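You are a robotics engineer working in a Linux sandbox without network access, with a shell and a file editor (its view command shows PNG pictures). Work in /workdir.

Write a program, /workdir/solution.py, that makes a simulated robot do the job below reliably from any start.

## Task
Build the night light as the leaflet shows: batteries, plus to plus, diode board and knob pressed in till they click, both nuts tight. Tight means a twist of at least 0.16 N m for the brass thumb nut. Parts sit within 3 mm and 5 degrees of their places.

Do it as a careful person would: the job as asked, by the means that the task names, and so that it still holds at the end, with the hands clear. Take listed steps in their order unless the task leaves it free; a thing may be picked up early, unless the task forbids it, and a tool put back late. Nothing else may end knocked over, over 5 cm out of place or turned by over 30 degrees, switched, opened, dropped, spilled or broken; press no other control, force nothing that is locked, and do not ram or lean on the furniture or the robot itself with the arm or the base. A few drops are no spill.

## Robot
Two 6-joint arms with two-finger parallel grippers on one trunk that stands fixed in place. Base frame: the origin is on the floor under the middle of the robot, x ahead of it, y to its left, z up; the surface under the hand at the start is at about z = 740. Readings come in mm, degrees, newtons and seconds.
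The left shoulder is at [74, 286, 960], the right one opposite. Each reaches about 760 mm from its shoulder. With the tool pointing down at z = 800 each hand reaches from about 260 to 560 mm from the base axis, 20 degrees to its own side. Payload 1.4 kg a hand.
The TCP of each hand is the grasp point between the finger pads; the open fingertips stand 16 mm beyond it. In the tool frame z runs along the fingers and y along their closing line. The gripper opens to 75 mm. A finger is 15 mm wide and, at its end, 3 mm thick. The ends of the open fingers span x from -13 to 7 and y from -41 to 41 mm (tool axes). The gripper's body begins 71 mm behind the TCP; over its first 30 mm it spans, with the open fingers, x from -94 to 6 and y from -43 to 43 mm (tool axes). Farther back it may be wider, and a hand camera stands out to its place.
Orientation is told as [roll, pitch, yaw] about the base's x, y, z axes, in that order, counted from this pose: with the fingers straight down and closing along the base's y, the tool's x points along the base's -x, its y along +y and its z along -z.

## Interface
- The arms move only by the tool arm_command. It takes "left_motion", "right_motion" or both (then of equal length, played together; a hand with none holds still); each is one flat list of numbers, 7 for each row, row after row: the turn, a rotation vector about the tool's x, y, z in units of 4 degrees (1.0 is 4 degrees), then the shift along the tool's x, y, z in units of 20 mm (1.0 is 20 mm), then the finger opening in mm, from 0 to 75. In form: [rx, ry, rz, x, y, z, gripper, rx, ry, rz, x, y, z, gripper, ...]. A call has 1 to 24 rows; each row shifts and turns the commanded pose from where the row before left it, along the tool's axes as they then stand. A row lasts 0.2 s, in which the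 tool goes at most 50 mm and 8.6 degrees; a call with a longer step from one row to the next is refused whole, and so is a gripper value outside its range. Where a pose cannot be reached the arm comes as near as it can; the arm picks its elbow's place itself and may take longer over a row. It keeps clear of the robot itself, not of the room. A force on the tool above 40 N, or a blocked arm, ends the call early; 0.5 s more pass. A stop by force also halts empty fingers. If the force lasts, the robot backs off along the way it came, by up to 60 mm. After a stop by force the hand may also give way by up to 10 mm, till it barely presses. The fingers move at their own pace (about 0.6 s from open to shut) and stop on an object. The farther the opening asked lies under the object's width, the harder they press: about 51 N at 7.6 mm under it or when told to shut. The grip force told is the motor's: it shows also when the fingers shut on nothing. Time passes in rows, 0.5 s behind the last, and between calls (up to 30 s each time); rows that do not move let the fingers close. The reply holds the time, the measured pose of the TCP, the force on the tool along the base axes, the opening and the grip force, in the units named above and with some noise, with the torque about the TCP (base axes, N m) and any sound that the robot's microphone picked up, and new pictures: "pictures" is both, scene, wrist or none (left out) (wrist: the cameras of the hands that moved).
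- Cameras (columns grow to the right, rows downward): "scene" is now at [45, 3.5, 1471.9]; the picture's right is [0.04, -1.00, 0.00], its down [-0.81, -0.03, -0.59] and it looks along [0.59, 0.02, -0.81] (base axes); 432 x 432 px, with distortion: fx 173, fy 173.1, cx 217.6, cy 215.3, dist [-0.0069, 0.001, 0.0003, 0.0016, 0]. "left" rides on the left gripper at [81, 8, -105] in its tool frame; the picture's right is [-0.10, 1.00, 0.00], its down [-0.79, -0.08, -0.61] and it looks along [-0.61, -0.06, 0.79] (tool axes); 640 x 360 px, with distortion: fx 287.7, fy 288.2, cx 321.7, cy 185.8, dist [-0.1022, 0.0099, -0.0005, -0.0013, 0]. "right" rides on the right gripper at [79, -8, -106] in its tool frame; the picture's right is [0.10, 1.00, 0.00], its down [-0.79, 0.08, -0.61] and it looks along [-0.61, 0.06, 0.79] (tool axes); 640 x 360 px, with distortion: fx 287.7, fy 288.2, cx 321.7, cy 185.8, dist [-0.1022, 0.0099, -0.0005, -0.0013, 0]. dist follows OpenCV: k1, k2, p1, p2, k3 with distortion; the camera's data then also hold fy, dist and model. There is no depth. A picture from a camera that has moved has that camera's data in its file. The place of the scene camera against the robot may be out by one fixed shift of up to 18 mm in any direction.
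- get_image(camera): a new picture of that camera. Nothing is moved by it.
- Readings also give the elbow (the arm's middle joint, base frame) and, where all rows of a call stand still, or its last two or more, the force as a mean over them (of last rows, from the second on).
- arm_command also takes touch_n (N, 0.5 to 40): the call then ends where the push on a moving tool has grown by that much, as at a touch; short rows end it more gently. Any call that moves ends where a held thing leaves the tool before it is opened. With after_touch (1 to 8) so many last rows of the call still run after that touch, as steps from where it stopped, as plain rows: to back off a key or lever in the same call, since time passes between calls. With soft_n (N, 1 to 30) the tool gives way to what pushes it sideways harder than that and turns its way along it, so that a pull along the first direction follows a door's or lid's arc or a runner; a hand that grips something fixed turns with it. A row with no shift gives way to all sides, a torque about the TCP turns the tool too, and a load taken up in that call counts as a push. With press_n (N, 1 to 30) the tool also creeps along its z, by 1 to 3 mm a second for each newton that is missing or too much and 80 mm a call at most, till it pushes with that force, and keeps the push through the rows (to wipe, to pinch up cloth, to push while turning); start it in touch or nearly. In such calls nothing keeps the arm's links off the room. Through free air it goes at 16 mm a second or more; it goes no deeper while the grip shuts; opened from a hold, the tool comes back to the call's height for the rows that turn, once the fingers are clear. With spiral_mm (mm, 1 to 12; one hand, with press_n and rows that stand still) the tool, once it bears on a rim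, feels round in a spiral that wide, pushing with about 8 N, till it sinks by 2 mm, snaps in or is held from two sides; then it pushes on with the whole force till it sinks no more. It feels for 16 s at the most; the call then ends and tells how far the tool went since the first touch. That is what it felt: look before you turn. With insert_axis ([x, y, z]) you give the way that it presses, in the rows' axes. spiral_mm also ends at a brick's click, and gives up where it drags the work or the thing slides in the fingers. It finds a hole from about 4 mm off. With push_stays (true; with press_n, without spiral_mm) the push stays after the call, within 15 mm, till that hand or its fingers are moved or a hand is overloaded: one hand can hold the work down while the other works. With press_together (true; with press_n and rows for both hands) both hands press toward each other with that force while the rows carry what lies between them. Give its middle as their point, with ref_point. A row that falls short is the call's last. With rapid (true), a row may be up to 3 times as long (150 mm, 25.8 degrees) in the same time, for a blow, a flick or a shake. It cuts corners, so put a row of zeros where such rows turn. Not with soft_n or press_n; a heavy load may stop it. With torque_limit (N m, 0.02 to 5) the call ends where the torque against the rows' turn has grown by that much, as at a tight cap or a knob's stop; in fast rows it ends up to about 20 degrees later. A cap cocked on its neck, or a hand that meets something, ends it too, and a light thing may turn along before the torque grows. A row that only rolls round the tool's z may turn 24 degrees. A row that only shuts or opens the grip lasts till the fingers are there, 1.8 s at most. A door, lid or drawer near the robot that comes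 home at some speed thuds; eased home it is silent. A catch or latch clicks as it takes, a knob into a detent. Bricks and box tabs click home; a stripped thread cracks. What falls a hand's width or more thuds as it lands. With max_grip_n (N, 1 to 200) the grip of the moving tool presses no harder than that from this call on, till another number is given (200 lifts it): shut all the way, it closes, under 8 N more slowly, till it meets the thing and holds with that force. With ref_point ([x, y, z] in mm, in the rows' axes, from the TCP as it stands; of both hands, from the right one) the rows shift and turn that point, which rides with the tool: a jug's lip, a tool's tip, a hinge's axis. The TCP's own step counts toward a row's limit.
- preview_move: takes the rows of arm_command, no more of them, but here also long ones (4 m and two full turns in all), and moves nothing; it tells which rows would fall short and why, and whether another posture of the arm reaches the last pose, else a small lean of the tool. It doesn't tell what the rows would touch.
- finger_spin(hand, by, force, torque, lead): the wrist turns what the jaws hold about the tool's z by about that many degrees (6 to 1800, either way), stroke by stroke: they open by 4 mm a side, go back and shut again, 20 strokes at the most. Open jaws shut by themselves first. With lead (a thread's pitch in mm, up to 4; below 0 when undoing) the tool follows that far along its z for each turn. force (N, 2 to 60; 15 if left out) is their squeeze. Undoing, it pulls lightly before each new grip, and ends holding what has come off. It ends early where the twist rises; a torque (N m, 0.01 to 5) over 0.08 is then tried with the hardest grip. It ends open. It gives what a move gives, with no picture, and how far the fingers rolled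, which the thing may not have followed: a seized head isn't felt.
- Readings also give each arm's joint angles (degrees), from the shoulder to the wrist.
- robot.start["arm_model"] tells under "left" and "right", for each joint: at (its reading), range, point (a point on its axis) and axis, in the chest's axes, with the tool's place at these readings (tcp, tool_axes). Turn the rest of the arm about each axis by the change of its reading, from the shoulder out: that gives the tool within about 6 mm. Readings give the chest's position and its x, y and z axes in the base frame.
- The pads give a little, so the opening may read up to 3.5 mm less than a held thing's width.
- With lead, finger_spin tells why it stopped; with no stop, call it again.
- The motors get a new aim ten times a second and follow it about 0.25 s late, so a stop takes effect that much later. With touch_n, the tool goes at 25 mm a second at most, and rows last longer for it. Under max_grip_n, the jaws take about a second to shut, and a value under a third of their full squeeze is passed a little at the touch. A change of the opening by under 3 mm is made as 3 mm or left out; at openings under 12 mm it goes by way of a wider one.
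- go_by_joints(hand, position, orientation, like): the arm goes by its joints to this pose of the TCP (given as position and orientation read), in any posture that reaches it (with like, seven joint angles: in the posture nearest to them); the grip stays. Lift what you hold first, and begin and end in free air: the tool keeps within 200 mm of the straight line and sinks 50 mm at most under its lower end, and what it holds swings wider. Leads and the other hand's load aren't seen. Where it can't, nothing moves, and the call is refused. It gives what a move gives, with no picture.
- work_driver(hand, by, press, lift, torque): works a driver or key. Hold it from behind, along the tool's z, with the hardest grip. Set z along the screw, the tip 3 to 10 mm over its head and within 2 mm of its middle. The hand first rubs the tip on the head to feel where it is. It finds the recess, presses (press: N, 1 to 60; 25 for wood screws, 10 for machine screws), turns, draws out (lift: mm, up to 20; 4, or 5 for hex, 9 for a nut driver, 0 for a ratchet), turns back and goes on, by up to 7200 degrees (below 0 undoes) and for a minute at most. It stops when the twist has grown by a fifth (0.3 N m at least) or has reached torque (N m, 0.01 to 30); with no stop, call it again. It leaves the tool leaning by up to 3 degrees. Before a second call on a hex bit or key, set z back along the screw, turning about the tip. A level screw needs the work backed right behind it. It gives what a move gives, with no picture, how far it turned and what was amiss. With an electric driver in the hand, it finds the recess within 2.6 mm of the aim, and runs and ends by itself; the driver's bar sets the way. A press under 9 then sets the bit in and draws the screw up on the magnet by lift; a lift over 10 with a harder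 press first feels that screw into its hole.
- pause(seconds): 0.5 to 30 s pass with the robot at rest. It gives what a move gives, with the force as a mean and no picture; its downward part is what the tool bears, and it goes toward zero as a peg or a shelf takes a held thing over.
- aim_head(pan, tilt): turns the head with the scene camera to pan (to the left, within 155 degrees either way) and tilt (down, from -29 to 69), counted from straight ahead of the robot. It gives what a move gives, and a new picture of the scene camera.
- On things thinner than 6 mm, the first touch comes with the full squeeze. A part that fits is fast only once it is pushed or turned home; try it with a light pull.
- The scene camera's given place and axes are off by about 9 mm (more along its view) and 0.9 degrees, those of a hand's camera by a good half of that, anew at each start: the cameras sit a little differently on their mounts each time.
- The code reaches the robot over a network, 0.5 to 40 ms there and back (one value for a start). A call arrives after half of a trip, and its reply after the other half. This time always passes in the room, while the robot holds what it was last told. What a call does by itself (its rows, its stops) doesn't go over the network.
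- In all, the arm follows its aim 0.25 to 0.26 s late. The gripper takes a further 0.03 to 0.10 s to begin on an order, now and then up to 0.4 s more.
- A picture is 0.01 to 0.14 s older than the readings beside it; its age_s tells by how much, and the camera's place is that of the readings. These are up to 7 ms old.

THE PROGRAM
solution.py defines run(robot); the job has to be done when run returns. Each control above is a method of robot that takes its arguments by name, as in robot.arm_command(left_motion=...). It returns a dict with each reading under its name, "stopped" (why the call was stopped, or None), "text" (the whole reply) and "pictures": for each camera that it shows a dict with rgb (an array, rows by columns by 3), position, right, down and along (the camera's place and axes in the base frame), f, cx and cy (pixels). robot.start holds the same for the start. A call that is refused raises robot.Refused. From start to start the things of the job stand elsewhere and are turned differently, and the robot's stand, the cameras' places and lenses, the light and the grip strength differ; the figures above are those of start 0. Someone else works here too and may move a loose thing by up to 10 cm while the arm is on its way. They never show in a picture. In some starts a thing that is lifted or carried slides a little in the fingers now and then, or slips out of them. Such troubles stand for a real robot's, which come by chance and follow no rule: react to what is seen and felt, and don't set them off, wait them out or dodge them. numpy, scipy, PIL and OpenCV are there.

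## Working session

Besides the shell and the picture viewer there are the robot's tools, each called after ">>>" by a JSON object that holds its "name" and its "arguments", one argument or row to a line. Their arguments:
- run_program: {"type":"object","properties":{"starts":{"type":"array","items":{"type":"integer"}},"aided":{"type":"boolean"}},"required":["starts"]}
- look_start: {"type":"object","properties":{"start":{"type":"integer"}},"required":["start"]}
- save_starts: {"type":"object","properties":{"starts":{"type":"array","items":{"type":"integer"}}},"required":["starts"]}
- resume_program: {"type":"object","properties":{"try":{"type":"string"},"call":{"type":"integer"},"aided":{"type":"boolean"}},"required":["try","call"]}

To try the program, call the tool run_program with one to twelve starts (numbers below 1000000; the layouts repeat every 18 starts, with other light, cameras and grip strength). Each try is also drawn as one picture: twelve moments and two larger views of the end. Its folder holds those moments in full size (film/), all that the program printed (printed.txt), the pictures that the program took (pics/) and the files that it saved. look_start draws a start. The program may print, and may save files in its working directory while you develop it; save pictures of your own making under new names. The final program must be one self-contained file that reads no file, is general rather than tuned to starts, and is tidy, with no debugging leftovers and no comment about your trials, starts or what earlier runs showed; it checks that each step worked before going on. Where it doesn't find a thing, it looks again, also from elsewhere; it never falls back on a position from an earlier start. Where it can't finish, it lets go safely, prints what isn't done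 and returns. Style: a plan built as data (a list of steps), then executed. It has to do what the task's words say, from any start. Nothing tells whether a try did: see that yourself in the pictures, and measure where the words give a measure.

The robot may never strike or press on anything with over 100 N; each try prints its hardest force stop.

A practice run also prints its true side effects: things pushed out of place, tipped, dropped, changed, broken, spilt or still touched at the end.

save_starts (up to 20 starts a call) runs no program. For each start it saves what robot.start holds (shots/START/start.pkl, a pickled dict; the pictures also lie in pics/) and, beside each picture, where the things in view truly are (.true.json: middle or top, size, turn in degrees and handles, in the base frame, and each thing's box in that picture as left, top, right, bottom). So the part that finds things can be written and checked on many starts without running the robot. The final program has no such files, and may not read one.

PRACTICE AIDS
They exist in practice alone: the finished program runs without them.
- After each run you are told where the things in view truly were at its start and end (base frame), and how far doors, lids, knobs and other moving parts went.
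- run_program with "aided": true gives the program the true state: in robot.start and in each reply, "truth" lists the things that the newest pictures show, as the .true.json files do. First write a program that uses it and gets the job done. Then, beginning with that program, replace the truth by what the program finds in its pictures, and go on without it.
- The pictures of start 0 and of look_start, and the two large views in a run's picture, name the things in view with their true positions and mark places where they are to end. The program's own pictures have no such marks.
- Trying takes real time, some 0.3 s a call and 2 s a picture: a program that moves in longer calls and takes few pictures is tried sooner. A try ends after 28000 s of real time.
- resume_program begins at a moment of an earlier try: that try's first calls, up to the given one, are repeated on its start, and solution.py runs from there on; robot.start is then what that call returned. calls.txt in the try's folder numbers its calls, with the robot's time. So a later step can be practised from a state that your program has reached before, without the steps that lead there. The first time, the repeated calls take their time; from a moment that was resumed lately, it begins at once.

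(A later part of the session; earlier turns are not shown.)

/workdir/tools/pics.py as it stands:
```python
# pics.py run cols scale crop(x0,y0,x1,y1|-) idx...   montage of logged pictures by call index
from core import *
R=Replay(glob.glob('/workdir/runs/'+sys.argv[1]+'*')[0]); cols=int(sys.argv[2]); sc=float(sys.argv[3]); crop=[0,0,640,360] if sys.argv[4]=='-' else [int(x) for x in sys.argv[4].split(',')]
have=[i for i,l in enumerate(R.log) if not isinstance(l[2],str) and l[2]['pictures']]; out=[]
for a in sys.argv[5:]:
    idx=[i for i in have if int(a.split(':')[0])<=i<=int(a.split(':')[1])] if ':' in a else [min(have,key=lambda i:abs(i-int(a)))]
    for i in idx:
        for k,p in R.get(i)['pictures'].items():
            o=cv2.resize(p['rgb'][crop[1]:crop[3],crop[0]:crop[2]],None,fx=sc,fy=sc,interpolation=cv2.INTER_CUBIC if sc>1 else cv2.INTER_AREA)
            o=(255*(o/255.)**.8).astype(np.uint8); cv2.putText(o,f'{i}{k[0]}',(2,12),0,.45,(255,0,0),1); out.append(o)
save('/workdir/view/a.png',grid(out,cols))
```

```bash
cd /workdir && cat src/m6_planner.py
```

```text
# ---------------------------------------------------------------- planning

TIP = np.array([1.5, 0.0, 16.3])
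RELAY_COST = 7.0
# How far the pane board is drawn when a pane stands beyond the reach of an upright hand.
DRAW = np.array([-40.0, 0.0, 0.0])
STEADY_ELBOW = 33.0
# How far each finger may stand off a part on the way in, and what a narrow gap costs.
GAPS = np.array([(8, 0), (5, 1), (3.2, 3)])


def wall_kind(front, corners):
    """The space in which the leaflet may stand: behind a front line, except round the corners of things."""
    steps = [(corners[abs(corners[:, 1] - y) < 130, 0].max(initial=front), (y - 50, y + 50)) for y in range(-700, 701, 100)]
    return Kind("leaflet", [], [box((x + back, 1100), ys, (0, top)) for x, ys in steps for back, top in ((25, 60), (60, 400))])


def hand_spheres(opening):
    """Centres and radii of spheres that cover the hand, in the tool's frame."""
    spheres = []
    for z, back, thick in ((14.8, -3, 3), (9, -8, 4.2), (1, -15, 5.5), (-10, -25, 7.5), (-22, -36, 11), (-36, -50, 17)):
        radius = thick / 2
        for x in np.linspace(7 - radius, back + radius * 0.4, int((7 - back) / (thick + 1)) + 2):
            spheres += [(x, way * (opening / 2 + radius), z, radius) for way in (1, -1)]
    wide = max(50, opening / 2 + 28) - 17
    spheres += [(x, y, -66, 19) for x in (-82, -58, -34, -10) for y in np.linspace(-wide, wide, 5)]
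    spheres += [(x, y, z, 8) for x in (-90, -1) for y in np.linspace(-42, 42, 7) for z in (-58, -76)]
    spheres += [(-44, 0, z, 32) for z in (-100, -130)] + [(-44, 0, -180, 52), (80, 0, -107, 28), (30, 0, -118, 14)]
    return np.array(spheres)


def load_spheres(solids, in_tool, pitch=12):
    """Spheres that cover the boxes of a held part, in the tool's frame."""
    spheres = []
    for low, high in solids:
        radius = min(high - low) / 2
        ticks = [np.linspace(a + radius, b - radius, int((b - a - 2 * radius) / pitch + 0.99) + 1) for a, b in zip(low, high)]
        spheres += [(*moved(in_tool, p), radius) for p in itertools.product(*ticks)]
    return np.array(spheres)


def clearance(tools, spheres, things, table=True):
    """For each tool pose, the least gap between the spheres and the things or the table."""
    tools = np.reshape(tools, (-1, 4, 4))
    centres = spheres[:, :3] @ tools[:, :3, :3].transpose(0, 2, 1) + tools[:, None, :3, 3]
    gaps = centres[..., 2] - TABLE_Z if table else np.full(centres.shape[:2], 99.0)
    for thing in things:
        if thing.known:
            local = moved(inverse(thing.pose), centres)
            solids = thing.kind.solids
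            near = np.maximum(thing.kind.low - local, local - thing.kind.high).max(-1) < spheres[:, 3] + 30
            outside = np.maximum(solids[:, 0] - local[near][:, None], local[near][:, None] - solids[:, 1])
            gap = np.linalg.norm(np.maximum(outside, 0), axis=-1) + np.minimum(outside.max(-1), 0)
            gaps[near] = np.minimum(gaps[near], gap.min(-1, initial=99))
    return np.minimum((gaps - spheres[:, 3]).min(1), 30)


def between(start, goal, step=1.0):
    """Joint angles from one posture to another, about 30 mm or 7 degrees times step apart."""
    count = int((abs(goal - start) / (3.5, 4, 5, 6, 7, 7.5)).max() / step) + 1
    return np.linspace(start, goal, count + 1)[1:]


def raised(sign, joints, height, back=0):
    """A posture with the tool so much higher and farther back; it is drawn back more and tipped outward if need be."""
    tool = chain(sign, joints)[0]
    outward = unit((tool[:3, 3] - shoulder(sign)) * (1, 1, 0))
    for effort in range(12):
        T = shifted(tool, (0, 0, height) - outward * (back + 8 * effort))
        T[:3, :3] = pose(turn=np.cross(outward, (0, 0, 2.5 * effort)))[:3, :3] @ T[:3, :3]
        q = joints_for(sign, T)
        if joint_room(q) > 4:
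            return q
    return joints


def lifts(sign, joints):
    """Postures over a posture, each with about its distance: raised, drawn back, or swung up about the shoulder."""
    ways = ((30, 0), (70, 0), (120, 0), (180, 0), (120, 70), (160, 130))
    swung = [(9 * angle, joints - (0, angle, 0, 0, 0, 0)) for angle in (7, 13, 20)]
    return ([(0, joints)] + [(sum(way), raised(sign, joints, *way)) for way in ways]
            + [(height, q) for height, q in swung if q[1] > JOINT_LOW[1]])


def route(arm, goal, things):
    """A path of true joint angles to the goal that keeps the hand and its load clear."""
    spheres = hand_spheres(max(arm.opening, arm.grip))
    if arm.load:
        spheres = np.r_[spheres, load_spheres(arm.load.kind.solids, arm.load.local)]
        things = [thing for thing in things if arm.load not in (thing, thing.holder)]
    start = arm.joints
    ends = arm.chain(np.array([start, goal]))[0]
    end_gaps = clearance(ends, spheres, things)

    def spare(a, b):
        """By how much a leg exceeds the gap wanted, which grows with the distance from both ends."""
        path = between(a, b, 0.5)
        tools = arm.chain(path)[0]
        wanted = np.minimum(end_gaps - 2 + 0.2 * np.linalg.norm(tools[:, None, :3, 3] - ends[:, :3, 3], axis=2), 25).min(1)
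        gaps, stand = clearance(tools, spheres, things), stand_gap(arm.sign, path - arm.bias(arm.motors), 8)
        return min((gaps - wanted).min(), 7 * (gaps - np.minimum(wanted, 0)).min(), 5 * stand.min())
    ups, downs = ([(height, q, spare(end, q)) for height, q in lifts(arm.sign, end)] for end in (start, goal))
    best, corners = -15, None
    for (_, a, leaving), (_, b, arriving) in sorted(itertools.product(ups, downs), key=lambda pair: pair[0][0] + pair[1][0]):
        if best < min(leaving, arriving, 0) and (least := min(leaving, arriving, spare(a, b))) > best:
            best, corners = least, [start, a, b, goal]
    if not corners:
        raise Trouble(f"there is no free way for the {arm.side} arm")
    legs = [(a, b) for a, b in itertools.pairwise(corners) if abs(a - b).max() > 0.01] or [(start, goal)]
    return np.concatenate([between(a, b, 0.8 if arm.load else 1.0) for a, b in legs])


class Grasp:
    """A pose of the tool in a part's frame, with the part's width between the pads.

    The part is drawn out upward, or along the fingers if slanted. Only exact grasps serve to seat it.
    """

    def __init__(self, tip, yaw, tilt, width, cost=0.0, lean=0.0, exact=True, slanted=False):
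        lifted = np.add(tip, (0, 0, 5.4 * abs(np.sin(tilt * RAD))))
        self.square = at(*lifted, yaw) @ DOWN @ ry(tilt) @ pose(-TIP)
        self.tool = at(*lifted, yaw) @ rx(lean) @ DOWN @ ry(tilt) @ pose(-TIP)
        self.away = -self.tool[:3, 2] if slanted else UP
        self.width, self.exact, self.lean = width, exact, lean
        self.cost = cost + abs(tilt) / 12 + (tilt / 30) ** 2 + abs(lean) / 2

    def bearing(self, point):
        """The angle from the fingers' direction at which the hand's camera sees a point of the part."""
        x, _, z = moved(inverse(self.tool), point) - (80, 0, -105)
        return np.arctan2(-x, z) / RAD


@functools.cache
def grasps_for(kind, fine=False):
    """The ways in which a kind of part may be taken; for round parts in tight corners there are finer steps."""
    sides, tilts = (0, 180), (0, -10, 10, -20, 20, -30, 30, -40, 40)
    if kind in STAGES:
        return [Grasp((x, 0, SLATE_TOP + 1), yaw, tilt, 58, abs(x) / 10) for x in (0, -15, 15) for yaw in sides for tilt in tilts]
    if kind in LAYERS:
        grasps = [Grasp((x, 0, 2), yaw, tilt, 58, abs(x) / 40)
                  for x in (0, -40, 40, -55, 55, -70, 70, -85, 85, -100, 100) for yaw in sides for tilt in tilts]
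        for grasp in grasps:
            bearing = min((grasp.bearing((x, 0, LAYER)) for x in (-POST_X, POST_X)), key=lambda angle: abs(angle - 28))
            grasp.exact = 9 < bearing < 51 and abs(grasp.tool[0, 3]) < 95
            grasp.cost += 2.5 * (bearing > 35)
            if kind is TOP:
                # The plate hides the base, but for the end that the camera sees beyond it.
                grasp.cost += 0.4 * max(11 - min(grasp.bearing((x, 0, -45)) for x in (-125, 125)), 0)
        grasps += [Grasp((x, 0, 2), yaw, tilt, 58, 2 + abs(x) / 20, lean, exact=False)
                   for x in (0, -50, 50) for yaw in sides for tilt in tilts[:5] for lean in (-9, 9)]
        if kind is not TOP:
            grasps += [Grasp((x, y, 2), yaw, tilt, 25, 4 + abs(y) / 10, exact=False, slanted=True)
                       for x in (-104.5, 104.5) for y in (0, -12, 12) for yaw in (-90, 90) for tilt in tilts + (-50, 50)]
        return grasps
    if kind is DIODE:
        return [Grasp((x, 0, 2.5), yaw, tilt, 42, abs(x) / 10, exact=abs(x) < 20)
                for x in (0, -12, 12, -35, 35) for yaw in sides for tilt in tilts]
    if kind is BATTERY:
        return ([Grasp((x, 0, -3.5), yaw, tilt, 14, abs(x) / 20, exact=abs(x) < 18)
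                 for x in (0, -13, 13, -20, 20) for yaw in sides for tilt in tilts]
                + [Grasp((0, 0, -4), yaw, tilt, 50, 1, exact=False) for yaw in (-90, 90) for tilt in tilts])
    if kind in (NUT, KNOB):
        height, width, steepest = (4, 23.5, 0) if kind is NUT else (2.5, 20, 20)
        ways = (range(0, 360, 6), range(-42, 43, 3), (0, -9, 9, -18, 18)) if fine else (range(0, 360, 15), tilts, (0,))
        return [Grasp((0, 0, height + abs(lean) / 4), yaw, tilt, width, 0, lean, abs(tilt) <= steepest and not lean, abs(tilt) > 15)
                for yaw, tilt, lean in itertools.product(*ways)]
    grasps = [Grasp((x, 0, 0.72 * kind.high[2] - 3), yaw, tilt, 4, abs(x) / 10) for x in (0, -8, 8) for yaw in sides for tilt in tilts]
    for grasp in grasps:
        grasp.cost += 0.5 * max(10 - min(grasp.bearing((x, 0, 18)) for x in (-46, 46)), 0)
    return grasps + [Grasp((0, 0, kind.high[2] - 15), yaw, tilt, 4, lean=lean, exact=False)
                     for yaw in sides for tilt in tilts[:5] for lean in (-5, 5, -9, 9, -13, 13, -18, 18)]


def approach(grasps, distance, placing=False):
    """For each grasp, the tool's pose in the part's frame at a distance along its way in."""
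    tools = np.array([grasp.square if placing else grasp.tool for grasp in grasps])
    return shifted(tools, distance * np.array([grasp.away for grasp in grasps]))


def reach_costs(arm, poses, grasps, placing, lift=28, seating=False):
    """For each pose of a part and each grasp, the cost of being near the arm's limits; infinite beyond them."""
    low, high = (np.reshape(poses, (-1, 1, 4, 4)) @ approach(grasps, distance, placing) for distance in (0, lift))
    room = np.minimum(arm.room(low, 50, STEADY_ELBOW) if seating else arm.room(low, 20 if placing else 10), arm.room(high))
    return np.where(room > 3, 0.3 * np.maximum(14 - room, 0), np.inf)


def nut_tool(place, yaws, height=0.0):
    """Tool poses that hold a nut at a height over its place, for places and yaws of any leading shape."""
    return place @ hinge((0, 0, height + 4.5), 2, np.asarray(yaws, float)) @ DOWN @ pose(-TIP)


def sweeps(arm, places, things=()):
    """For each place of a nut, the yaw from which the arm can turn it on, and by how many degrees."""
    yaws = np.arange(0, 360, 10)
    tools = nut_tool(places[:, None], yaws)
    free = arm.room(tools, 25, STEADY_ELBOW - 3) > 8
    if things:
        free &= clearance(tools, hand_spheres(44), things).reshape(free.shape) > 3
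    run, runs = np.zeros(len(places)), []
    for column in np.tile(free, 2).T:
        run = (run + 1) * column
        runs.append(run)
    return np.argmax(runs, 0) * 10.0, np.clip(np.max(runs, 0) - 1, 0, 22) * 10


def finger_room(part_pose, grasps, placing, gap, things, distances):
    """For each grasp, how far the hand stays from things at some distances along its way in, with a gap at each pad."""
    tools = part_pose @ np.stack([approach(grasps, distance, placing) for distance in distances], 1)
    openings, spare = np.minimum([grasp.width + 2 * gap for grasp in grasps], 75), np.zeros(len(grasps))
    for opening in set(openings):
        spare[openings == opening] = clearance(tools[openings == opening], hand_spheres(opening), things).reshape(-1, len(distances)).min(1)
    return spare


def crowding(part_pose, grasps, placing, gap, things):
    """For each grasp, the cost of the open hand being near things on its way in; infinite if it hits them."""
    spare = finger_room(part_pose, grasps, placing, gap, things, (2.5, 14, 28))
    return np.where(spare < -3, np.inf, np.maximum(3 - spare, 0) + 6 * np.maximum(0.5 - spare, 0))


class Move:
    """One carry: who takes a part how, how wide the fingers open for it, and where it goes."""

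    def __init__(self, arm, grasp, gap, goal, cost, final=True):
        self.arm, self.grasp, self.gap, self.goal, self.cost, self.final = arm, grasp, gap, goal, cost, final

    def likeness(self, grasp):
        """A cost for taking the part in much the same way again."""
        return 4.0 * np.exp(-(to_twist(inverse(self.grasp.tool) @ grasp.tool) ** 2).sum() / 25 ** 2)


class Planner:
    """Finds the carry that takes a part to one of its goals, or to a spot from which it can get there."""

    def __init__(self, arms, part, things, failures=()):
        self.arms, self.part = arms, part
        self.others = [thing for thing in things if thing is not part]
        self.around, self.failures = things if part.kind in STAGES else self.others, failures
        self.rate(grasps_for(part.kind))
        if part.kind.spins == 2 and self.taking.min() > 6:
            self.rate(grasps_for(part.kind, fine=True))
            self.rate(grasps_for(part.kind) + [self.grasps[g] for g in self.taking.min(0).argsort()[:40]])

    def rate(self, grasps):
        """Works out the costs by arm and grasp of taking the part, and how wide the fingers open for each grasp."""
        part, self.grasps = self.part, grasps
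        self.own, self.gaps = np.array([grasp.cost for grasp in grasps]), np.zeros(len(grasps))
        self.taking = np.array([reach_costs(arm, part.pose, grasps, False)[0] for arm in self.arms]) + self.own
        usable = np.flatnonzero(np.isfinite(self.taking).any(0))
        for chunk in np.array_split(usable, len(usable) // 500 + 1) if len(usable) else []:
            some = [grasps[g] for g in chunk]
            costs = [crowding(part.pose, some, False, gap, self.around) + extra for gap, extra in GAPS]
            shutting = np.clip(0.8 - finger_room(part.pose, some, False, 1, self.around, (0,)), 0, 1.5)
            self.taking[:, chunk] += np.min(costs, 0) + 6 * shutting
            self.gaps[chunk] = GAPS[np.argmin(costs, 0), 0]
        for failure in self.failures:
            self.taking[self.arms.index(failure.arm), usable] += [failure.likeness(grasps[g]) for g in usable]

    def reach(self, poses, lift=28, exact=False):
        """Costs by arm, pose and grasp of holding the part there."""
        usable = np.flatnonzero([grasp.exact or not exact for grasp in self.grasps])
        costs = np.full((len(self.arms), len(poses), len(self.grasps)), np.inf)
        for arm, table in zip(self.arms, costs):
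            table[:, usable] = reach_costs(arm, poses, [self.grasps[g] for g in usable], True, lift, exact)
        return costs

    def estimate(self, goals, lift=28):
        """For each goal, roughly the cost of getting the part there, be it in one carry or in two."""
        costs = self.reach(goals, lift, True) + self.turning(goals)
        later = min(self.taking.min(), 30)
        if self.part.kind in PANES:
            later = np.array([reach_costs(arm, shifted(self.part.pose, DRAW), self.grasps, False)[0] for arm in self.arms])
        return (costs + np.minimum(self.taking, self.own + RELAY_COST + later)[:, None]).min((0, 2))

    def turning(self, goals):
        """Costs by arm and goal of the strokes that a nut needs there."""
        if self.part.kind is not NUT:
            return 0
        spans = np.array([sweeps(arm, goals)[1] for arm in self.arms])[..., None]
        return np.where(spans >= 90, 1200 / np.maximum(spans, 1) - 5, np.inf)

    def placing(self, goals, lift):
        """Costs by arm, goal and grasp, with the clearance at the goals."""
        costs = self.reach(goals, lift, True) + self.turning(goals)
        for n, goal in enumerate(goals):
            usable = np.flatnonzero(np.isfinite(costs[:, n]).any(0))
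            if len(usable):
                costs[:, n, usable] += crowding(goal, [self.grasps[g] for g in usable], True, 2, self.others)
        return costs

    def move(self, costs, goals, final):
        a, n, g = np.unravel_index(costs.argmin(), costs.shape)
        return Move(self.arms[a], self.grasps[g], self.gaps[g], goals[n], costs[a, n, g], final)

    def plan(self, goals, lift, spots):
        """Spots is called for the poses in which the part could be laid down on the way."""
        placing = self.placing(goals, lift)
        best = self.move(self.taking[:, None] + placing, goals, True)
        if self.part.kind in PANES:
            if not np.isfinite(best.cost):
                best = self.move(self.taking[:, None], shifted(self.part.pose, DRAW)[None], False)
        elif best.cost > RELAY_COST:
            spots = spots()
            reach = self.reach(spots)
            first = self.taking[:, None] + reach
            second = np.minimum((reach + self.own + placing.min(1)[:, None]).min((0, 2)), 60)
            rest = second + np.linalg.norm(spots[:, :3, 3] - (self.part.position + goals[0][:3, 3]) / 2, axis=1) / 200 + RELAY_COST
            for n in (first.min((0, 2)) + rest).argsort()[:200]:
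                if not first[:, n].min() + rest[n] < best.cost:
                    break
                costs, cheapest = np.full_like(first[:, :1], np.inf), first[:, n].min(0).argsort()[:8]
                costs[:, 0, cheapest] = first[:, n, cheapest] + crowding(spots[n], [self.grasps[g] for g in cheapest], True, 5, self.others)
                best = min(best, self.move(costs + rest[n], spots[n:n + 1], False), key=lambda move: move.cost)
        if not np.isfinite(best.cost):
            raise Trouble(f"no arm can take the {self.part.name} to its place")
        return best
```

```bash
cd /workdir && cat tools/n.sh tools/sm.sh tools/lg.py; grep -n "second nut try 0" runs/034_start29/notes.txt; awk '/second nut try 0/{f=1} f' runs/034_start29/notes.txt | cut -c1-220 | head -60
```

```text
#!/bin/bash
# n.sh run_start [from-pattern] [lines] : compact notes
f=$(ls -d /workdir/runs/$1*)/notes.txt
grep -v "^      try\|  station [a-z]" $f | sed 's/  */ /g; s/\[ /[/g; s/ \]/]/g' | awk -v p="${2:-.}" '$0~p{on=1} on' | head -${3:-60} | cut -c1-${4:-190}
#!/bin/bash
# sm.sh run : one line per step
for d in /workdir/runs/$1*; do echo "## $d"; python3 - $d/notes.txt <<'P'
import sys,re
cur=None
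def out():
    if cur: print(cur['h'],'|',' '.join(cur['m']),'| lands',cur['l'],'strokes' if cur['s'] else '',cur['s'] or '','F' if cur['f'] else '',cur['f'] or '',cur['t'])
for l in open(sys.argv[1]):
    if l.startswith('=='): out(); m=re.match(r'== (\w+ ?\w*).* try (\d+) call (\d+) t (\d+)',l); cur=dict(h=f'{m[1]}#{m[2]} c{m[3]} t{m[4]}',m=[],l=0,s=0,f=0,t='')
    elif m:=re.match(r'  ([\w ]+): (left|right) cost ([\d.]+) final (\w)',l): cur['m'].append(('B:' if m[1]=='base' else '')+m[2][0]+str(round(float(m[3])))+('' if m[4]=='T' else '>'))
    elif 'landed' in l: cur['l']+=1
    elif 'stroke' in l: cur['s']+=1
    elif re.match(r"    \[\d+\w?\] .* False",l): cur['f']+=1
    elif l.startswith('TROUBLE') or l.startswith('Traceback') or 'Error' in l: cur['t']+=l.strip()[:110]
    elif l.startswith('cpu'): cur['t']+=' '+l[:8]
out()
P
done
# lg.py run a b : calls with joint readings
from core import *
d=glob.glob('/workdir/runs/'+sys.argv[1]+'*')[0]; L=pickle.load(open(d+'/log.pkl','rb'))
for i in range(int(sys.argv[2]),int(sys.argv[3])+1):
    n,kw,r=L[i]
    if isinstance(r,str): print(i,n,'REFUSED',r[:200]); continue
    side=kw.get('hand') or kw.get('camera') or ('left' if 'left_motion' in kw else 'right')
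    if n=='get_image': print(i,n); continue
    q=joints_for(1 if side=='left' else -1,read_pose(r,side))
    print(i,side[0],n[:3],len(kw.get(side+'_motion',[]))//7,'t%.0f'%r['time_s'],q,np.array(r[side+'_position']).round(1),r[side+'_ft_force'],r[side+'_opening'],[l[:260] for l in r['text'].split('\n') if not l.startswith(('left','right','time','chest','head'))] or '')
485:== second nut try 0 call 378 t 661
== second nut try 0 call 378 t 661
    station blue pane now inf best 13.1
    station green pane now 11.4 best 10.2
    station orange pane now 0.0 best 0.0
    station knob now 0.0 best 0.0
    station nut now 7.5 best 0.5
  station 223 [406.85   0.   743.     0.     0.   -60.  ] 47.1 45.1
  base: right cost 0.0 final True
    [380r] base True 1.00/399/5.0 slip 0 
    [381r] base True 0.97/346/1.5 slip 0 
    steer 0 miss 2.80 [ 0.    0.    0.    0.57 -0.36  0.  ]
    grasp err [ 0.58 -0.81 -0.62  0.16  0.01  0.04]
    [386r] base True 0.90/230/0.8 slip 0 
    in hand [-0.98  0.33  1.09 -0.06 -0.04 -0.06] 57.8 [-1.3, -1.5, -12.2]
    [388r] base True 0.88/225/0.2 slip 0 
    [393r] base True 0.96/352/0.4 slip 0 
  nut: right cost 7.8 final False gap 8.0 tool [ 1.5  0.  20.3  0.   0.   0. ] goal [ 360.4 -125.   740.     0.     0.     0. ]
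    [395r] nut False 0.12/9/1.0 slip 0 
TROUBLE call 395: the nut is not where it was
== second nut try 1 call 395 t 692
      try [ 690. -602.  740.    0.    0.    0.] -> [ 693.55 -604.32  741.08   -5.84   16.55    0.01] [30. 71.]
      try [ 690. -602.  740.    0.    0.    0.] -> [ 693.5  -604.3   741.12   -5.85   16.62    0.01] [30. 71.]
      try [ 692. -600.  740.    0.    0.    0.] -> [ 693.45 -600.68  750.44   -5.12   33.44    0.05] [66. 39.]
      try [ 692. -600.  740.    0.    0.    0.] -> [ 693.41 -600.62  750.59   -5.06   33.58    0.04] [66. 39.]
      try [ 697.3  -600.08  740.      0.      0.     -1.69] -> [ 698.26 -605.02  740.02   -0.01    0.02   -1.69] [24. 67.]
      try [ 697.3  -600.08  740.      0.      0.     -1.69] -> [ 711.89 -602.56  740.36   -0.4     0.23   -1.69] [ 11. 108.]
  found nut False [ 480.79 -424.22  746.01   -0.98   -1.21    0.01] [0. 0.]
    [408l] hand True 1.00/110/4.3 slip 0 
    [410l] hand True 0.96/106/2.9 slip 0 
    [427r] hand True 0.98/108/2.7 slip 0 
    [429r] hand True 0.85/94/1.5 slip 0 
      try [ 720. -600.  740.    0.    0.    0.] -> [ 721.18 -604.43  746.5     0.57   32.92    0.09] [ 68. 100.]
      try [ 720. -600.  740.    0.    0.    0.] -> [ 721.16 -604.39  746.59    0.54   32.94    0.11] [ 68. 100.]
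      try [ 702. -600.  740.    0.    0.    0.] -> [ 704.12 -599.82  747.22   -1.42   37.23   -0.5 ] [105.  97.]
      try [ 702. -600.  740.    0.    0.    0.] -> [ 704.21 -599.75  747.28   -1.41   37.06   -0.49] [104.  99.]
      try [ 708.36 -599.68  740.      0.      0.     -1.14] -> [ 708.61 -600.5   740.01   -0.01    0.02   -1.14] [ 27. 128.]
      try [ 708.36 -599.68  740.      0.      0.     -1.14] -> [ 699.46 -602.91  739.94    0.14   -0.45   -1.14] [ 18. 143.]
      try [ 720. -602.  740.    0.    0.    0.] -> [ 715.26 -601.56  739.63  -10.24    8.99   -0.02] [ 36. 163.]
      try [ 720. -602.  740.    0.    0.    0.] -> [ 715.68 -601.79  739.51  -10.85    9.27   -0.02] [ 37. 164.]
      try [ 700. -602.  740.    0.    0.    0.] -> [ 702.9  -599.74  747.68   -1.48   36.85   -0.49] [103.  98.]
      try [ 700. -602.  740.    0.    0.    0.] -> [ 702.73 -599.8   747.67   -1.44   37.61   -0.51] [105.  97.]
      try [ 707.   -599.66  740.      0.      0.     -1.17] -> [ 698.55 -602.85  739.99    0.01   -0.02   -1.17] [ 18. 147.]
      try [ 707.   -599.66  740.      0.      0.     -1.17] -> [ 698.8  -602.81  739.95    0.15   -0.44   -1.17] [ 18. 146.]
  found nut False [ 480.77 -424.21  746.01   -0.98   -1.21    0.01] [0. 0.]
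    [446l] hand True 1.00/110/4.2 slip 0 
    [448l] hand True 0.94/103/3.3 slip 0 
    [466r] hand True 0.78/86/2.7 slip 0 
    [468r] hand True 0.82/90/2.7 slip 0 
  found nut False [ 480.77 -424.21  746.     -0.98   -1.2     0.01] [0. 0.]
TROUBLE call 481: the nut is nowhere to be seen
== second nut try 2 call 481 t 864
    [485l] hand True 1.00/110/3.6 slip 0 
    [487l] hand True 0.96/106/1.5 slip 0 
    [504r] hand True 0.99/109/2.4 slip 0 
    [506r] hand True 0.90/99/1.7 slip 0 
      try [188.  36. 743.   0.   0.  92.] -> [188.  36. 743.   0.   0.  92.] [   0. 1943.]
      try [188.  36. 743.   0.   0. -88.] -> [188.  36. 743.   0.   0. -88.] [   0. 1734.]
      try [240. 136. 743.   0.   0.  88.] -> [240. 136. 743.   0.   0.  88.] [   0. 1795.]
      try [240. 136. 743.   0.   0. -92.] -> [240. 136. 743.   0.   0. -92.] [   0. 1771.]
      try [184.  20. 743.   0.   0. -96.] -> [184.  20. 743.   0.   0. -96.] [   0. 1871.]
```

```bash
cd /workdir && python3 tools/lg.py 034_start29 386 398 2>&1 | cut -c1-260; ls runs/034_start29/film; cat runs/034_start29/printed.txt | tail -20 | cut -c1-400
```

```text
386 r arm 6 t675 [ 44.93  57.76  64.81  60.65  89.25 -76.89] [413.4  -4.9 779.6] [-1.3, -1.5, -12.2] 57.8 
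387 r go_ 0 t676 [ 44.91  57.66  64.92  60.53  89.27 -76.91] [413.7  -5.  779.9] [0.9, 1.0, -12.0] 57.8 
388 r arm 2 t677 [ 45.38  57.26  67.24  58.78  88.39 -73.28] [403.8  -4.9 773.2] [5.2, 4.4, -11.7] 57.8 
389 r arm 3 t679 [ 45.59  56.85  68.42  57.23  88.93 -73.14] [404.5  -4.1 771.6] [3.3, 3.8, -9.3] 57.8 
390 r arm 3 t680 [ 45.4   56.78  68.99  56.63  88.96 -73.23] [405.2  -5.7 769.8] [-0.9, -0.1, 0.4] 57.8 
391 r arm 2 t681 [ 45.48  56.78  69.    56.72  88.93 -73.05] [404.3  -5.5 769.8] [2.1, 0.6, -0.4] 57.8 
392 r arm 2 t683 [ 45.45  56.89  68.86  56.92  88.77 -73.09] [403.9  -5.6 769.5] [0.2, -0.2, -0.1] 69.9 
393 r arm 5 t684 [ 45.51  54.34  66.75  61.37  88.83 -73.13] [404.5  -4.6 798.4] [-0.4, 0.1, -2.6] 69.9 
394 r go_ 0 t686 [ 45.51  54.32  66.67  61.47  88.83 -73.12] [404.5  -4.5 798.9] [-0.2, -0.7, -1.2] 69.9 
395 r arm 24 t692 [-14.14  54.59  62.71  63.8   89.64 -12.94] [ 477.6 -414.3  814.4] [2.8, 3.9, 5.9] 57.4 
396 r arm 9 t694 [-13.72  54.66  58.47  69.62  89.61 -12.91] [ 475.5 -410.4  833.6] [-1.5, 0.1, -11.9] 57.4 
397 r go_ 0 t695 [-13.71  54.59  58.42  69.77  89.51 -12.9 ] [ 475.4 -410.   834.4] [0.5, 0.0, -11.4] 57.4 
398 r arm 14 t698 [-19.5   44.5   67.44  72.26  92.65  73.05] [ 471.3 -409.2  871.9] [5.3, -1.9, -11.2] 57.4 ['heard: thud, thud, thud, thud']
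00_0s.png
01_50s.png
02_120s.png
03_153s.png
04_222s.png
05_315s.png
06_441s.png
07_608s.png
08_834s.png
09_978s.png
10_1144s.png
11_1296s.png
first nut: the nut is not where it was
first nut: the right arm has stopped short: stopped in row 5 (right hand): the held thing left the tool; the commanded pose is now the measured one
second nut: the nut is not where it was
second nut: the nut is nowhere to be seen
Not done: second nut; knob; orange pane; green pane; blue pane
```

```bash
cd /workdir && python3 tools/pics.py 034_start29 2 1 - 388 393 395 397
```

```text
(no output)
```

View /workdir/view/a.png

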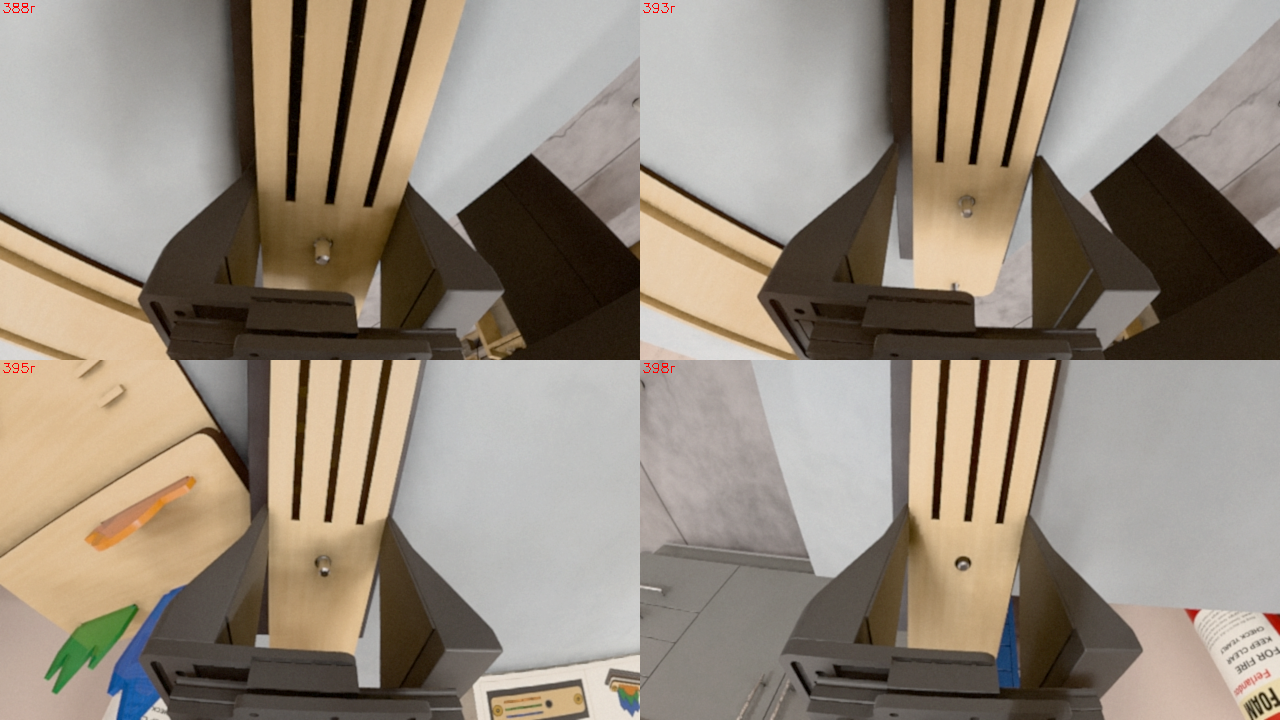

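```bash
cd /workdir && tools/n.sh 034_start43 "== second nut try 0" 75 230
```

```text
== second nut try 0 call 522 t 800
 station 205 [367.91 150. 743. 0. 0. -90.] 42.6 48.9
 nut: right cost 7.8 final False gap 8.0 tool [0.75 -1.3 20.3 -0. -0. -60.] goal [471.46 25. 740. 0. 0. 0.]
 [526r] nut True 1.00/74/0.8 slip 0 
 [527r] nut True 1.00/76/0.5 slip 0 
 steer 0 miss 2.32 [0. 0. 0. -0.51 -0.14 0.]
 grasp err [-0.69 0.58 -0.17 -0.07 -0.08 0.06]
 [531r] nut True 1.00/43/0.8 slip 0 
 in hand [0.43 0.1 0.28 0.02 0.16 0.] 22.8 [-0.9, 0.2, -1.6]
 [534r] nut True 0.98/41/0.2 slip 0 
 [539r] nut True 0.99/73/3.1 slip 0 
 nut: left cost 0.5 final True gap 8.0 tool [1.06 1.06 20.3 0. -0. 45.] goal [493.19 240.86 788.07 0.1 -0.14 -117.96]
 [543l] nut True 1.00/75/0.6 slip 0 
 [544l] nut True 0.99/74/0.5 slip 0 
 steer 0 miss 1.11 [0. 0. 0. -0.25 -0.03 0.]
 grasp err [-0.11 -0.21 0.08 -0.03 -0.07 0.11]
 [548l] nut True 1.00/41/0.4 slip 0 
 in hand [-0.22 -0.04 0.31 0.1 0. -0.] 22.5 [-0.9, -0.3, -1.3]
 [550l] base True 0.88/65/1.2 slip 0 
 [550l] diode board None None 
 [550l] nut True 1.00/40/0.5 slip 0 
 [552l] base True 0.93/70/1.1 slip 0 
 [552l] diode board None None 
 [552l] nut True 0.95/39/0.5 slip 0 
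 steer 3 miss 0.28 [0. 0.94 0. -0.02 -0.08 -0.]
 [556l] base True 0.90/73/2.2 slip 0 
 [556l] diode board None None 
 [556l] nut True 0.95/39/0.5 slip 0 
 steer 2 miss 0.42 [0. 0.86 0. -0.07 0.08 0.01]
 [559l] base True 0.91/70/2.0 slip 0 
 [559l] diode board None None 
 [559l] nut True 0.93/38/0.4 slip 0 
 steer 3 miss 0.20 [0. 0.9 0. 0.04 -0. -0.]
 [563l] base True 0.91/74/1.6 slip 0 
 [563l] diode board None None 
 [563l] nut True 0.95/38/0.6 slip 0 
 steer 1 miss 0.32 [0. 0.93 0. 0.01 0.1 0.]
 hover [-0.89 2.5 14.37] 6.915284897653919 [1. 41. 85. 53. 88. 102.] [-0.13 -0.87 -0.01 -0.16 0.1 -0.18]
 sunk [0.08 0.24 7.58] 0.12729223736687345 [-0.2, -0.2, -0.3]
 [566l] base True 0.90/69/0.6 slip 0 
 [566l] diode board None None 
 [566l] nut True 0.88/36/0.5 slip 0 
 landed [0. 0.] [-0.62 0.18 7.98] 0.5323531975735705 TRUE [-104.24 0.07 60.] yaw 74.0 tilt 2 base [445.0, 152.0, 769.0] -118.0
 [567l] base True 0.90/159/2.5 slip 0 
 [567l] diode board None None 
 [567l] nut True 0.79/31/0.8 slip 0 
 turned [0.5 0.36 4.72] 220.0 TRUE [-103.35 0.54 57.] yaw -146.0 tilt 0 base [445.0, 152.0, 770.0] -118.0
 pull 0.6631213635095037
 [571l] base True 0.85/63/1.4 slip 0 
 [571l] diode board None None 
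 stroke 217 h 6.5 False [-1.65 -0.17 30.72] [2.0, 0.5, -0.5] [-0.13, -0.17, 0.06] 22.3 56.7 []
 [577l] base True 0.86/66/1.2 slip 0 
 [577l] diode board None None 
 stroke 218 h 5.9 False [-1.78 -0.44 31.32] [2.9, -0.2, 0.2] [-0.13, -0.04, 0.06] 22.3 57.4 []
 [583l] base True 0.83/65/0.8 slip 0 
 [583l] diode board None None 
 stroke 217 h 5.3 False [-1.22 -0.23 30.37] [0.4, 0.3, 0.6] [-0.19, -0.17, 0.06] 22.5 57.2 []
 [589l] base True 0.87/68/1.8 slip 0 
 [589l] diode board None None 
TROUBLE call 591: the nut is not on its post
== second nut try 1 call 591 t 910
 found nut True [492.27 243.63 795.23 0. -0.01 0.06] [303. 0.]
 nut: left cost 0.5 final True gap 8.0 tool [-0.39 -1.45 20.3 -0. -0. -105.] goal [494.11 242.73 788.01 -0.07 -0.16 2.53]
 [604l] nut True 0.93/71/1.5 slip 0 
 [605l] nut True 0.89/67/1.8 slip 0 
 steer 0 miss 2.55 [0. 0. 0. -0.46 0.46 0.]
 grasp err [-0.81 0.36 -1.31 -0.16 -0.01 0.03]
 [611l] nut True 0.87/40/1.4 slip 0 
 in hand [1.18 0.02 1.95 -0.1 0.13 0.] 22.8 [0.2, 0.4, -9.0]
 [614l] base True 0.79/57/2.3 slip 0.25 
 [614l] diode board None None 
 [614l] nut True 0.83/38/2.5 slip 0 
 [614l] base True 0.86/63/2.1 slip 0.25 
 [614l] diode board None None 
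 [614l] nut True 0.83/38/2.5 slip 0 
```

```bash
cd /workdir && python3 tools/lg.py 034_start43 584 600 2>&1 | cut -c1-260; python3 tools/lg.py 034_start43 606 613 2>&1 | cut -c1-260; python3 tools/pics.py 034_start43 2 1 - 583 589 604 611
```

```text
584 l arm 2 t899 [  1.15  41.51  85.82  52.82  88.23 101.44] [493.2 243.1 817.9] [2.1, -0.9, 0.7] 22.5 
585 l arm 2 t900 [  1.15  41.51  85.82  52.82  88.23 101.44] [493.2 243.1 817.9] [1.8, -0.4, -0.3] 22.5 
586 l arm 15 t903 [  12.02   41.68   85.59   52.99   87.48 -105.07] [494.9 243.3 814.5] [0.4, 0.3, 0.6] 22.5 
587 l arm 2 t904 [  11.89   41.74   85.54   53.08   87.61 -105.82] [495.4 244.5 814.3] [0.8, -0.6, -0.4] 41.6 
588 l go_ 0 t905 [  11.9    41.74   85.53   53.1    87.61 -105.8 ] [495.4 244.4 814.4] [1.4, -0.4, 0.0] 41.6 
589 l arm 11 t907 [  1.28  41.32  85.18  53.54  88.57 100.58] [493.7 242.9 821.6] [3.8, 0.3, -0.2] 41.6 
590 l arm 2 t909 [  1.26  41.11  85.3   53.86  88.31 101.54] [492.9 242.5 822.8] [1.0, 0.1, 0.0] 0.0 
591 l arm 2 t910 [  1.26  41.13  85.27  53.88  88.31 101.44] [492.9 242.5 822.8] [2.4, -0.3, 0.2] 0.0 
592 l arm 2 t910 [  1.22  41.14  85.24  53.9   88.31 101.11] [492.7 242.7 822.8] [2.1, 0.3, -0.9] 8.1 
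593 l arm 9 t913 [  1.24  36.59  79.61  63.35  88.25 101.25] [493.  242.4 878.8] [-0.6, -0.6, -1.2] 8.1 
594 l go_ 0 t914 [  1.23  36.64  79.42  63.5   88.25 101.24] [493.3 242.5 879.3] [-0.2, -0.6, -1.5] 8.1 
595 l arm 24 t919 [  9.3   43.54  61.2   76.04  88.1  -65.33] [492.3 264.1 905.8] [-6.0, 1.6, -0.6] 8.1 
596 l arm 2 t920 [  9.41  43.8   60.33  76.78  88.08 -74.12] [499.2 264.4 907.5] [-5.1, 1.5, -1.2] 8.1 
597 l go_ 0 t921 [  9.48  44.1   59.76  76.95  88.11 -74.35] [500.7 263.8 907.7] [-5.0, 0.4, -1.1] 8.1 
598 l arm 9 t923 [  7.59  48.57  52.39  80.12  88.31 -26.82] [484.3 258.5 907. ] [-5.5, 0.3, -1.7] 8.1 
599 l go_ 0 t924 [  7.55  48.57  52.37  80.18  88.21 -26.46] [484.  258.3 907.1] [-5.9, 0.2, -1.3] 8.1 
600 l arm 9 t926 [ 4.43 46.25 55.87 78.28 88.24 20.83] [477.2 246.9 910.3] [4.0, -0.4, 1.0] 8.1 
606 l arm 4 t941 [ 12.36  44.58  81.78  54.95  88.27 -93.38] [493.5 244.8 809.6] [0.9, 0.3, 2.1] 40.0 
607 l arm 2 t942 [ 12.28  43.83  81.9   54.89  88.14 -93.94] [495.3 244.6 814.4] [1.4, -0.4, -0.7] 40.0 
608 l arm 2 t943 [ 12.31  44.1   81.72  55.2   88.26 -93.82] [494.4 245.  813.3] [-3.3, -0.2, 0.4] 40.0 
609 l arm 2 t944 [ 12.48  43.96  81.76  55.09  88.25 -93.74] [494.7 243.5 814.1] [-0.8, -0.9, -0.3] 22.8 
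610 l arm 2 t945 [ 12.48  43.96  81.76  55.09  88.25 -93.74] [494.7 243.5 814.1] [-0.5, -0.1, 0.3] 22.8 
611 l arm 5 t946 [ 12.52  43.81  80.06  58.48  87.75 -93.78] [490.4 242.7 822. ] [0.2, 0.4, -9.0] 22.8 
612 l go_ 0 t947 [ 12.51  43.84  79.83  58.87  87.76 -93.79] [490.  242.9 822.7] [0.1, -0.5, -9.0] 22.8 
613 l arm 24 t953 [ 3.47 41.89 83.08 55.33 90.66 41.08] [454.6 249.  824.8] [4.9, 1.3, -4.8] 22.8 
```

View /workdir/view/a.png

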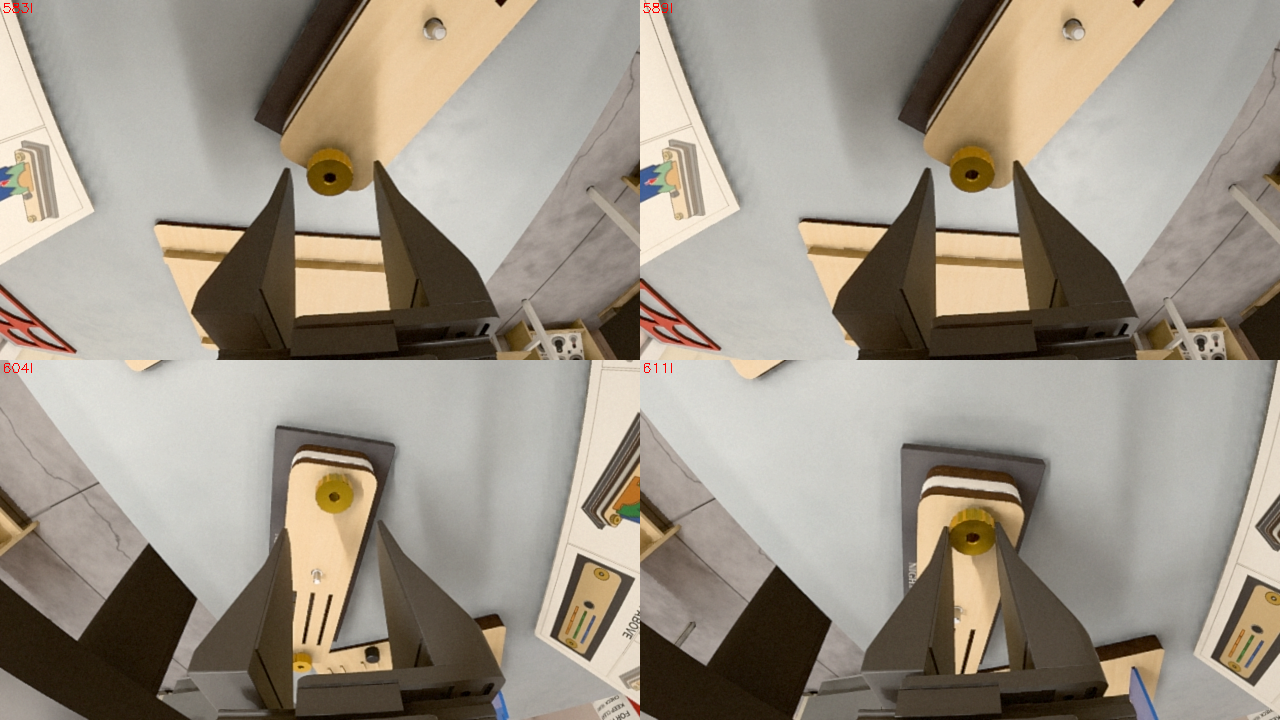

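```bash
cd /workdir && tools/n.sh 034_start19 "== second nut try 0" 90 200 | grep -v "diode board None"
```

```text
== second nut try 0 call 425 t 750
 station 177 [381.96 94.74 742.99 0.04 -0.01 -58.69] 14.5 23.5
 nut: right cost 8.5 final False gap 8.0 tool [1.5 0. 20.3 0. 0. 0.] goal [354.48 -25. 740. 0. 0. 120.]
 [428r] nut True 0.87/66/1.9 slip 0 
 [429r] nut True 0.57/42/1.5 slip 0 
 steer 2 miss 1.81 [0. 0. 0. 0.21 -0.48 0.]
 grasp err [0.39 -0.57 -1.24 0.14 0.25 0.04]
 [437r] nut False 0.09/4/0.7 slip 0 
TROUBLE call 437: the nut does not sit in the hand as it should
== second nut try 1 call 437 t 773
TROUBLE call 438: the right arm has stopped short: stopped in row 1 (right hand): the held thing left the tool; the commanded pose is now the measured one
== second nut try 2 call 438 t 773
 found nut True [429.69 -8. 801.15 2.25 -0.77 -0.11] [132. 20.]
 nut: left cost 0.6 final True gap 8.0 tool [-1.3 -0.75 20.3 -0. -0. -150.] goal [327.9 183.69 787.58 0.02 -0.03 31.31]
 [453l] nut True 0.69/51/3.0 slip 1 
TROUBLE call 453: the nut has been moved
== second nut try 3 call 453 t 807
 [457l] hand True 1.00/110/4.8 slip 0 
 [459l] hand True 0.96/106/2.8 slip 0 
 [476r] hand True 0.88/97/2.8 slip 0 
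 [478r] hand True 0.79/87/1.8 slip 0 
 found base True [381.17 96.17 742.99 0.1 -0.01 -58.75] [3104. 143.]
 found pane board True [454.81 -194.18 739.97 -0.04 -0.02 -89.8] [1722. 96.]
 found frame board True [463.78 421.31 739.98 0.06 0.05 -86.96] [1378. 5.]
 found orange pane True [474.7 -128.22 745.8 -0.05 -0.35 -89.73] [223. 27.]
 found green pane True [550.11 -256.17 746.17 -0.44 -0.13 -89.87] [535. 50.]
 found blue pane True [549.64 -127.98 746.1 -0.14 -0.15 -90.53] [451. 72.]
 found nut False [440.56 6.59 799.84 -4.34 1.31 -0.12] [297. 259.]
 found knob True [316.25 -118.82 742.62 -0.11 -19.28 -0.95] [364.8 44.]
 [495l] hand True 1.00/110/4.7 slip 0 
 [497l] hand True 0.95/104/2.7 slip 0 
 [514r] hand True 0.76/84/2.4 slip 0 
 [516r] hand True 0.75/83/1.9 slip 0 
 found nut False [440.68 6.59 799.84 -4.35 1.31 -0.12] [369. 230.]
 found nut False [440.68 6.59 799.84 -4.35 1.31 -0.12] [21. 12.]
 [541l] hand True 1.00/110/4.7 slip 0 
 [543l] hand True 0.97/107/2.9 slip 0 
 [560r] hand True 0.86/95/3.3 slip 0 
 [562r] hand True 0.77/85/1.3 slip 0 
 found nut False [440.76 6.56 799.83 -4.36 1.31 -0.12] [317. 242.]
 [579l] hand False None 1.00/110/5.1
 [581l] hand True 0.94/103/2.0 slip 0 
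 [598r] hand True 0.75/82/1.8 slip 0 
 [600r] hand True 0.75/83/2.0 slip 0 
 found nut True [427.44 -239.57 747.2 -1.32 0.26 4.28] [415. 189.]
 station 177 [381.19 96.15 742.99 0.11 -0.01 -58.74] 13.6 22.6
 nut: right cost 7.6 final False gap 8.0 tool [-0.39 1.45 20.3 0. -0. 105.] goal [354.48 -25. 740. 0. 0. -60.]
 [615r] nut False 0.40/30/1.1 slip 0 
TROUBLE call 615: the nut is not where it was
== second nut try 4 call 615 t 1209
 found nut True [430.87 -3.3 796.37 5.06 -2.47 0.03] [128.25 18.]
 nut: left cost 5.0 final True gap 8.0 tool [0.75 1.3 20.3 0. -0. 60.] goal [327.18 184.97 787.62 0.11 -0.01 -58.74]
 [629l] nut True 0.97/60/3.0 slip 0 
 [630l] nut True 0.92/61/1.7 slip 0 
 steer 0 miss 2.09 [0. 0. 0. -0.35 -0.41 0.]
 grasp err [0.36 -0.04 -1.1 0.21 0.06 0.01]
 [635l] nut True 0.95/39/1.8 slip 0 
 in hand [0.33 0.15 1.62 0.03 0.02 -0.] 22.3 [-1.2, 1.8, -8.8]
 [637l] base False 0.07/6/2.1 slip 0 
TROUBLE call 637: the base is not where it was
== second nut try 5 call 637 t 1258
TROUBLE call 638: the left arm has stopped short: stopped in row 6 (left hand): the held thing left the tool; the commanded pose is now the measured one
== second nut try 6 call 638 t 1260
 [642l] hand True 1.00/110/4.4 slip 0 
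 [644l] hand True 0.97/107/3.5 slip 0 
 [661r] hand True 0.87/96/2.4 slip 0 
 [663r] hand True 0.71/78/1.5 slip 0 
 found base True [278.06 247.9 742.98 0.13 -0.18 -39.82] [3174. 214.]
 found pane board True [454.8 -194.59 739.97 -0.06 -0.01 -89.79] [1722. 107.]
 found frame board True [463.67 421.14 739.98 0.05 -0.03 93.07] [1366. 12.]
 found orange pane True [474.74 -128.57 745.82 -0.1 -0.41 -89.8] [223. 29.]
 found green pane True [550.12 -256.55 746.14 -0.48 -0.08 -89.89] [534. 49.]
 found blue pane True [549.88 -128.27 746.04 -0.18 -0.1 -90.66] [450. 71.]
 found nut False [352.14 178.8 854.89 -1.89 -5.31 22.07] [311. 244.]
 found knob True [316.32 -119.14 742.58 0.34 -19.49 -0.62] [362.9 38.]
 [680l] hand True 1.00/110/4.8 slip 0 
 [682l] hand True 0.95/105/2.8 slip 0 
 [699r] hand True 0.76/84/1.9 slip 0 
 [701r] hand True 0.76/84/1.4 slip 0 
 found nut False [352.13 178.79 854.88 -1.89 -5.31 22.07] [370. 231.]
 found nut False [352.13 178.79 854.88 -1.89 -5.31 22.07] [0. 0.]
 [726l] hand False None 1.00/110/5.4
 [728l] hand True 0.98/108/2.8 slip 0 
 [745r] hand True 0.87/96/2.8 slip 0 
 [747r] hand True 0.76/84/2.2 slip 0 
 found nut False [352.14 178.79 854.88 -1.89 -5.31 22.07] [323. 236.]
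 [764l] hand False None 1.00/110/5.3
 [766l] hand True 0.95/104/2.3 slip 0 
 [783r] hand True 0.77/85/2.3 slip 0 
 [785r] hand True 0.77/85/1.7 slip 0 
```

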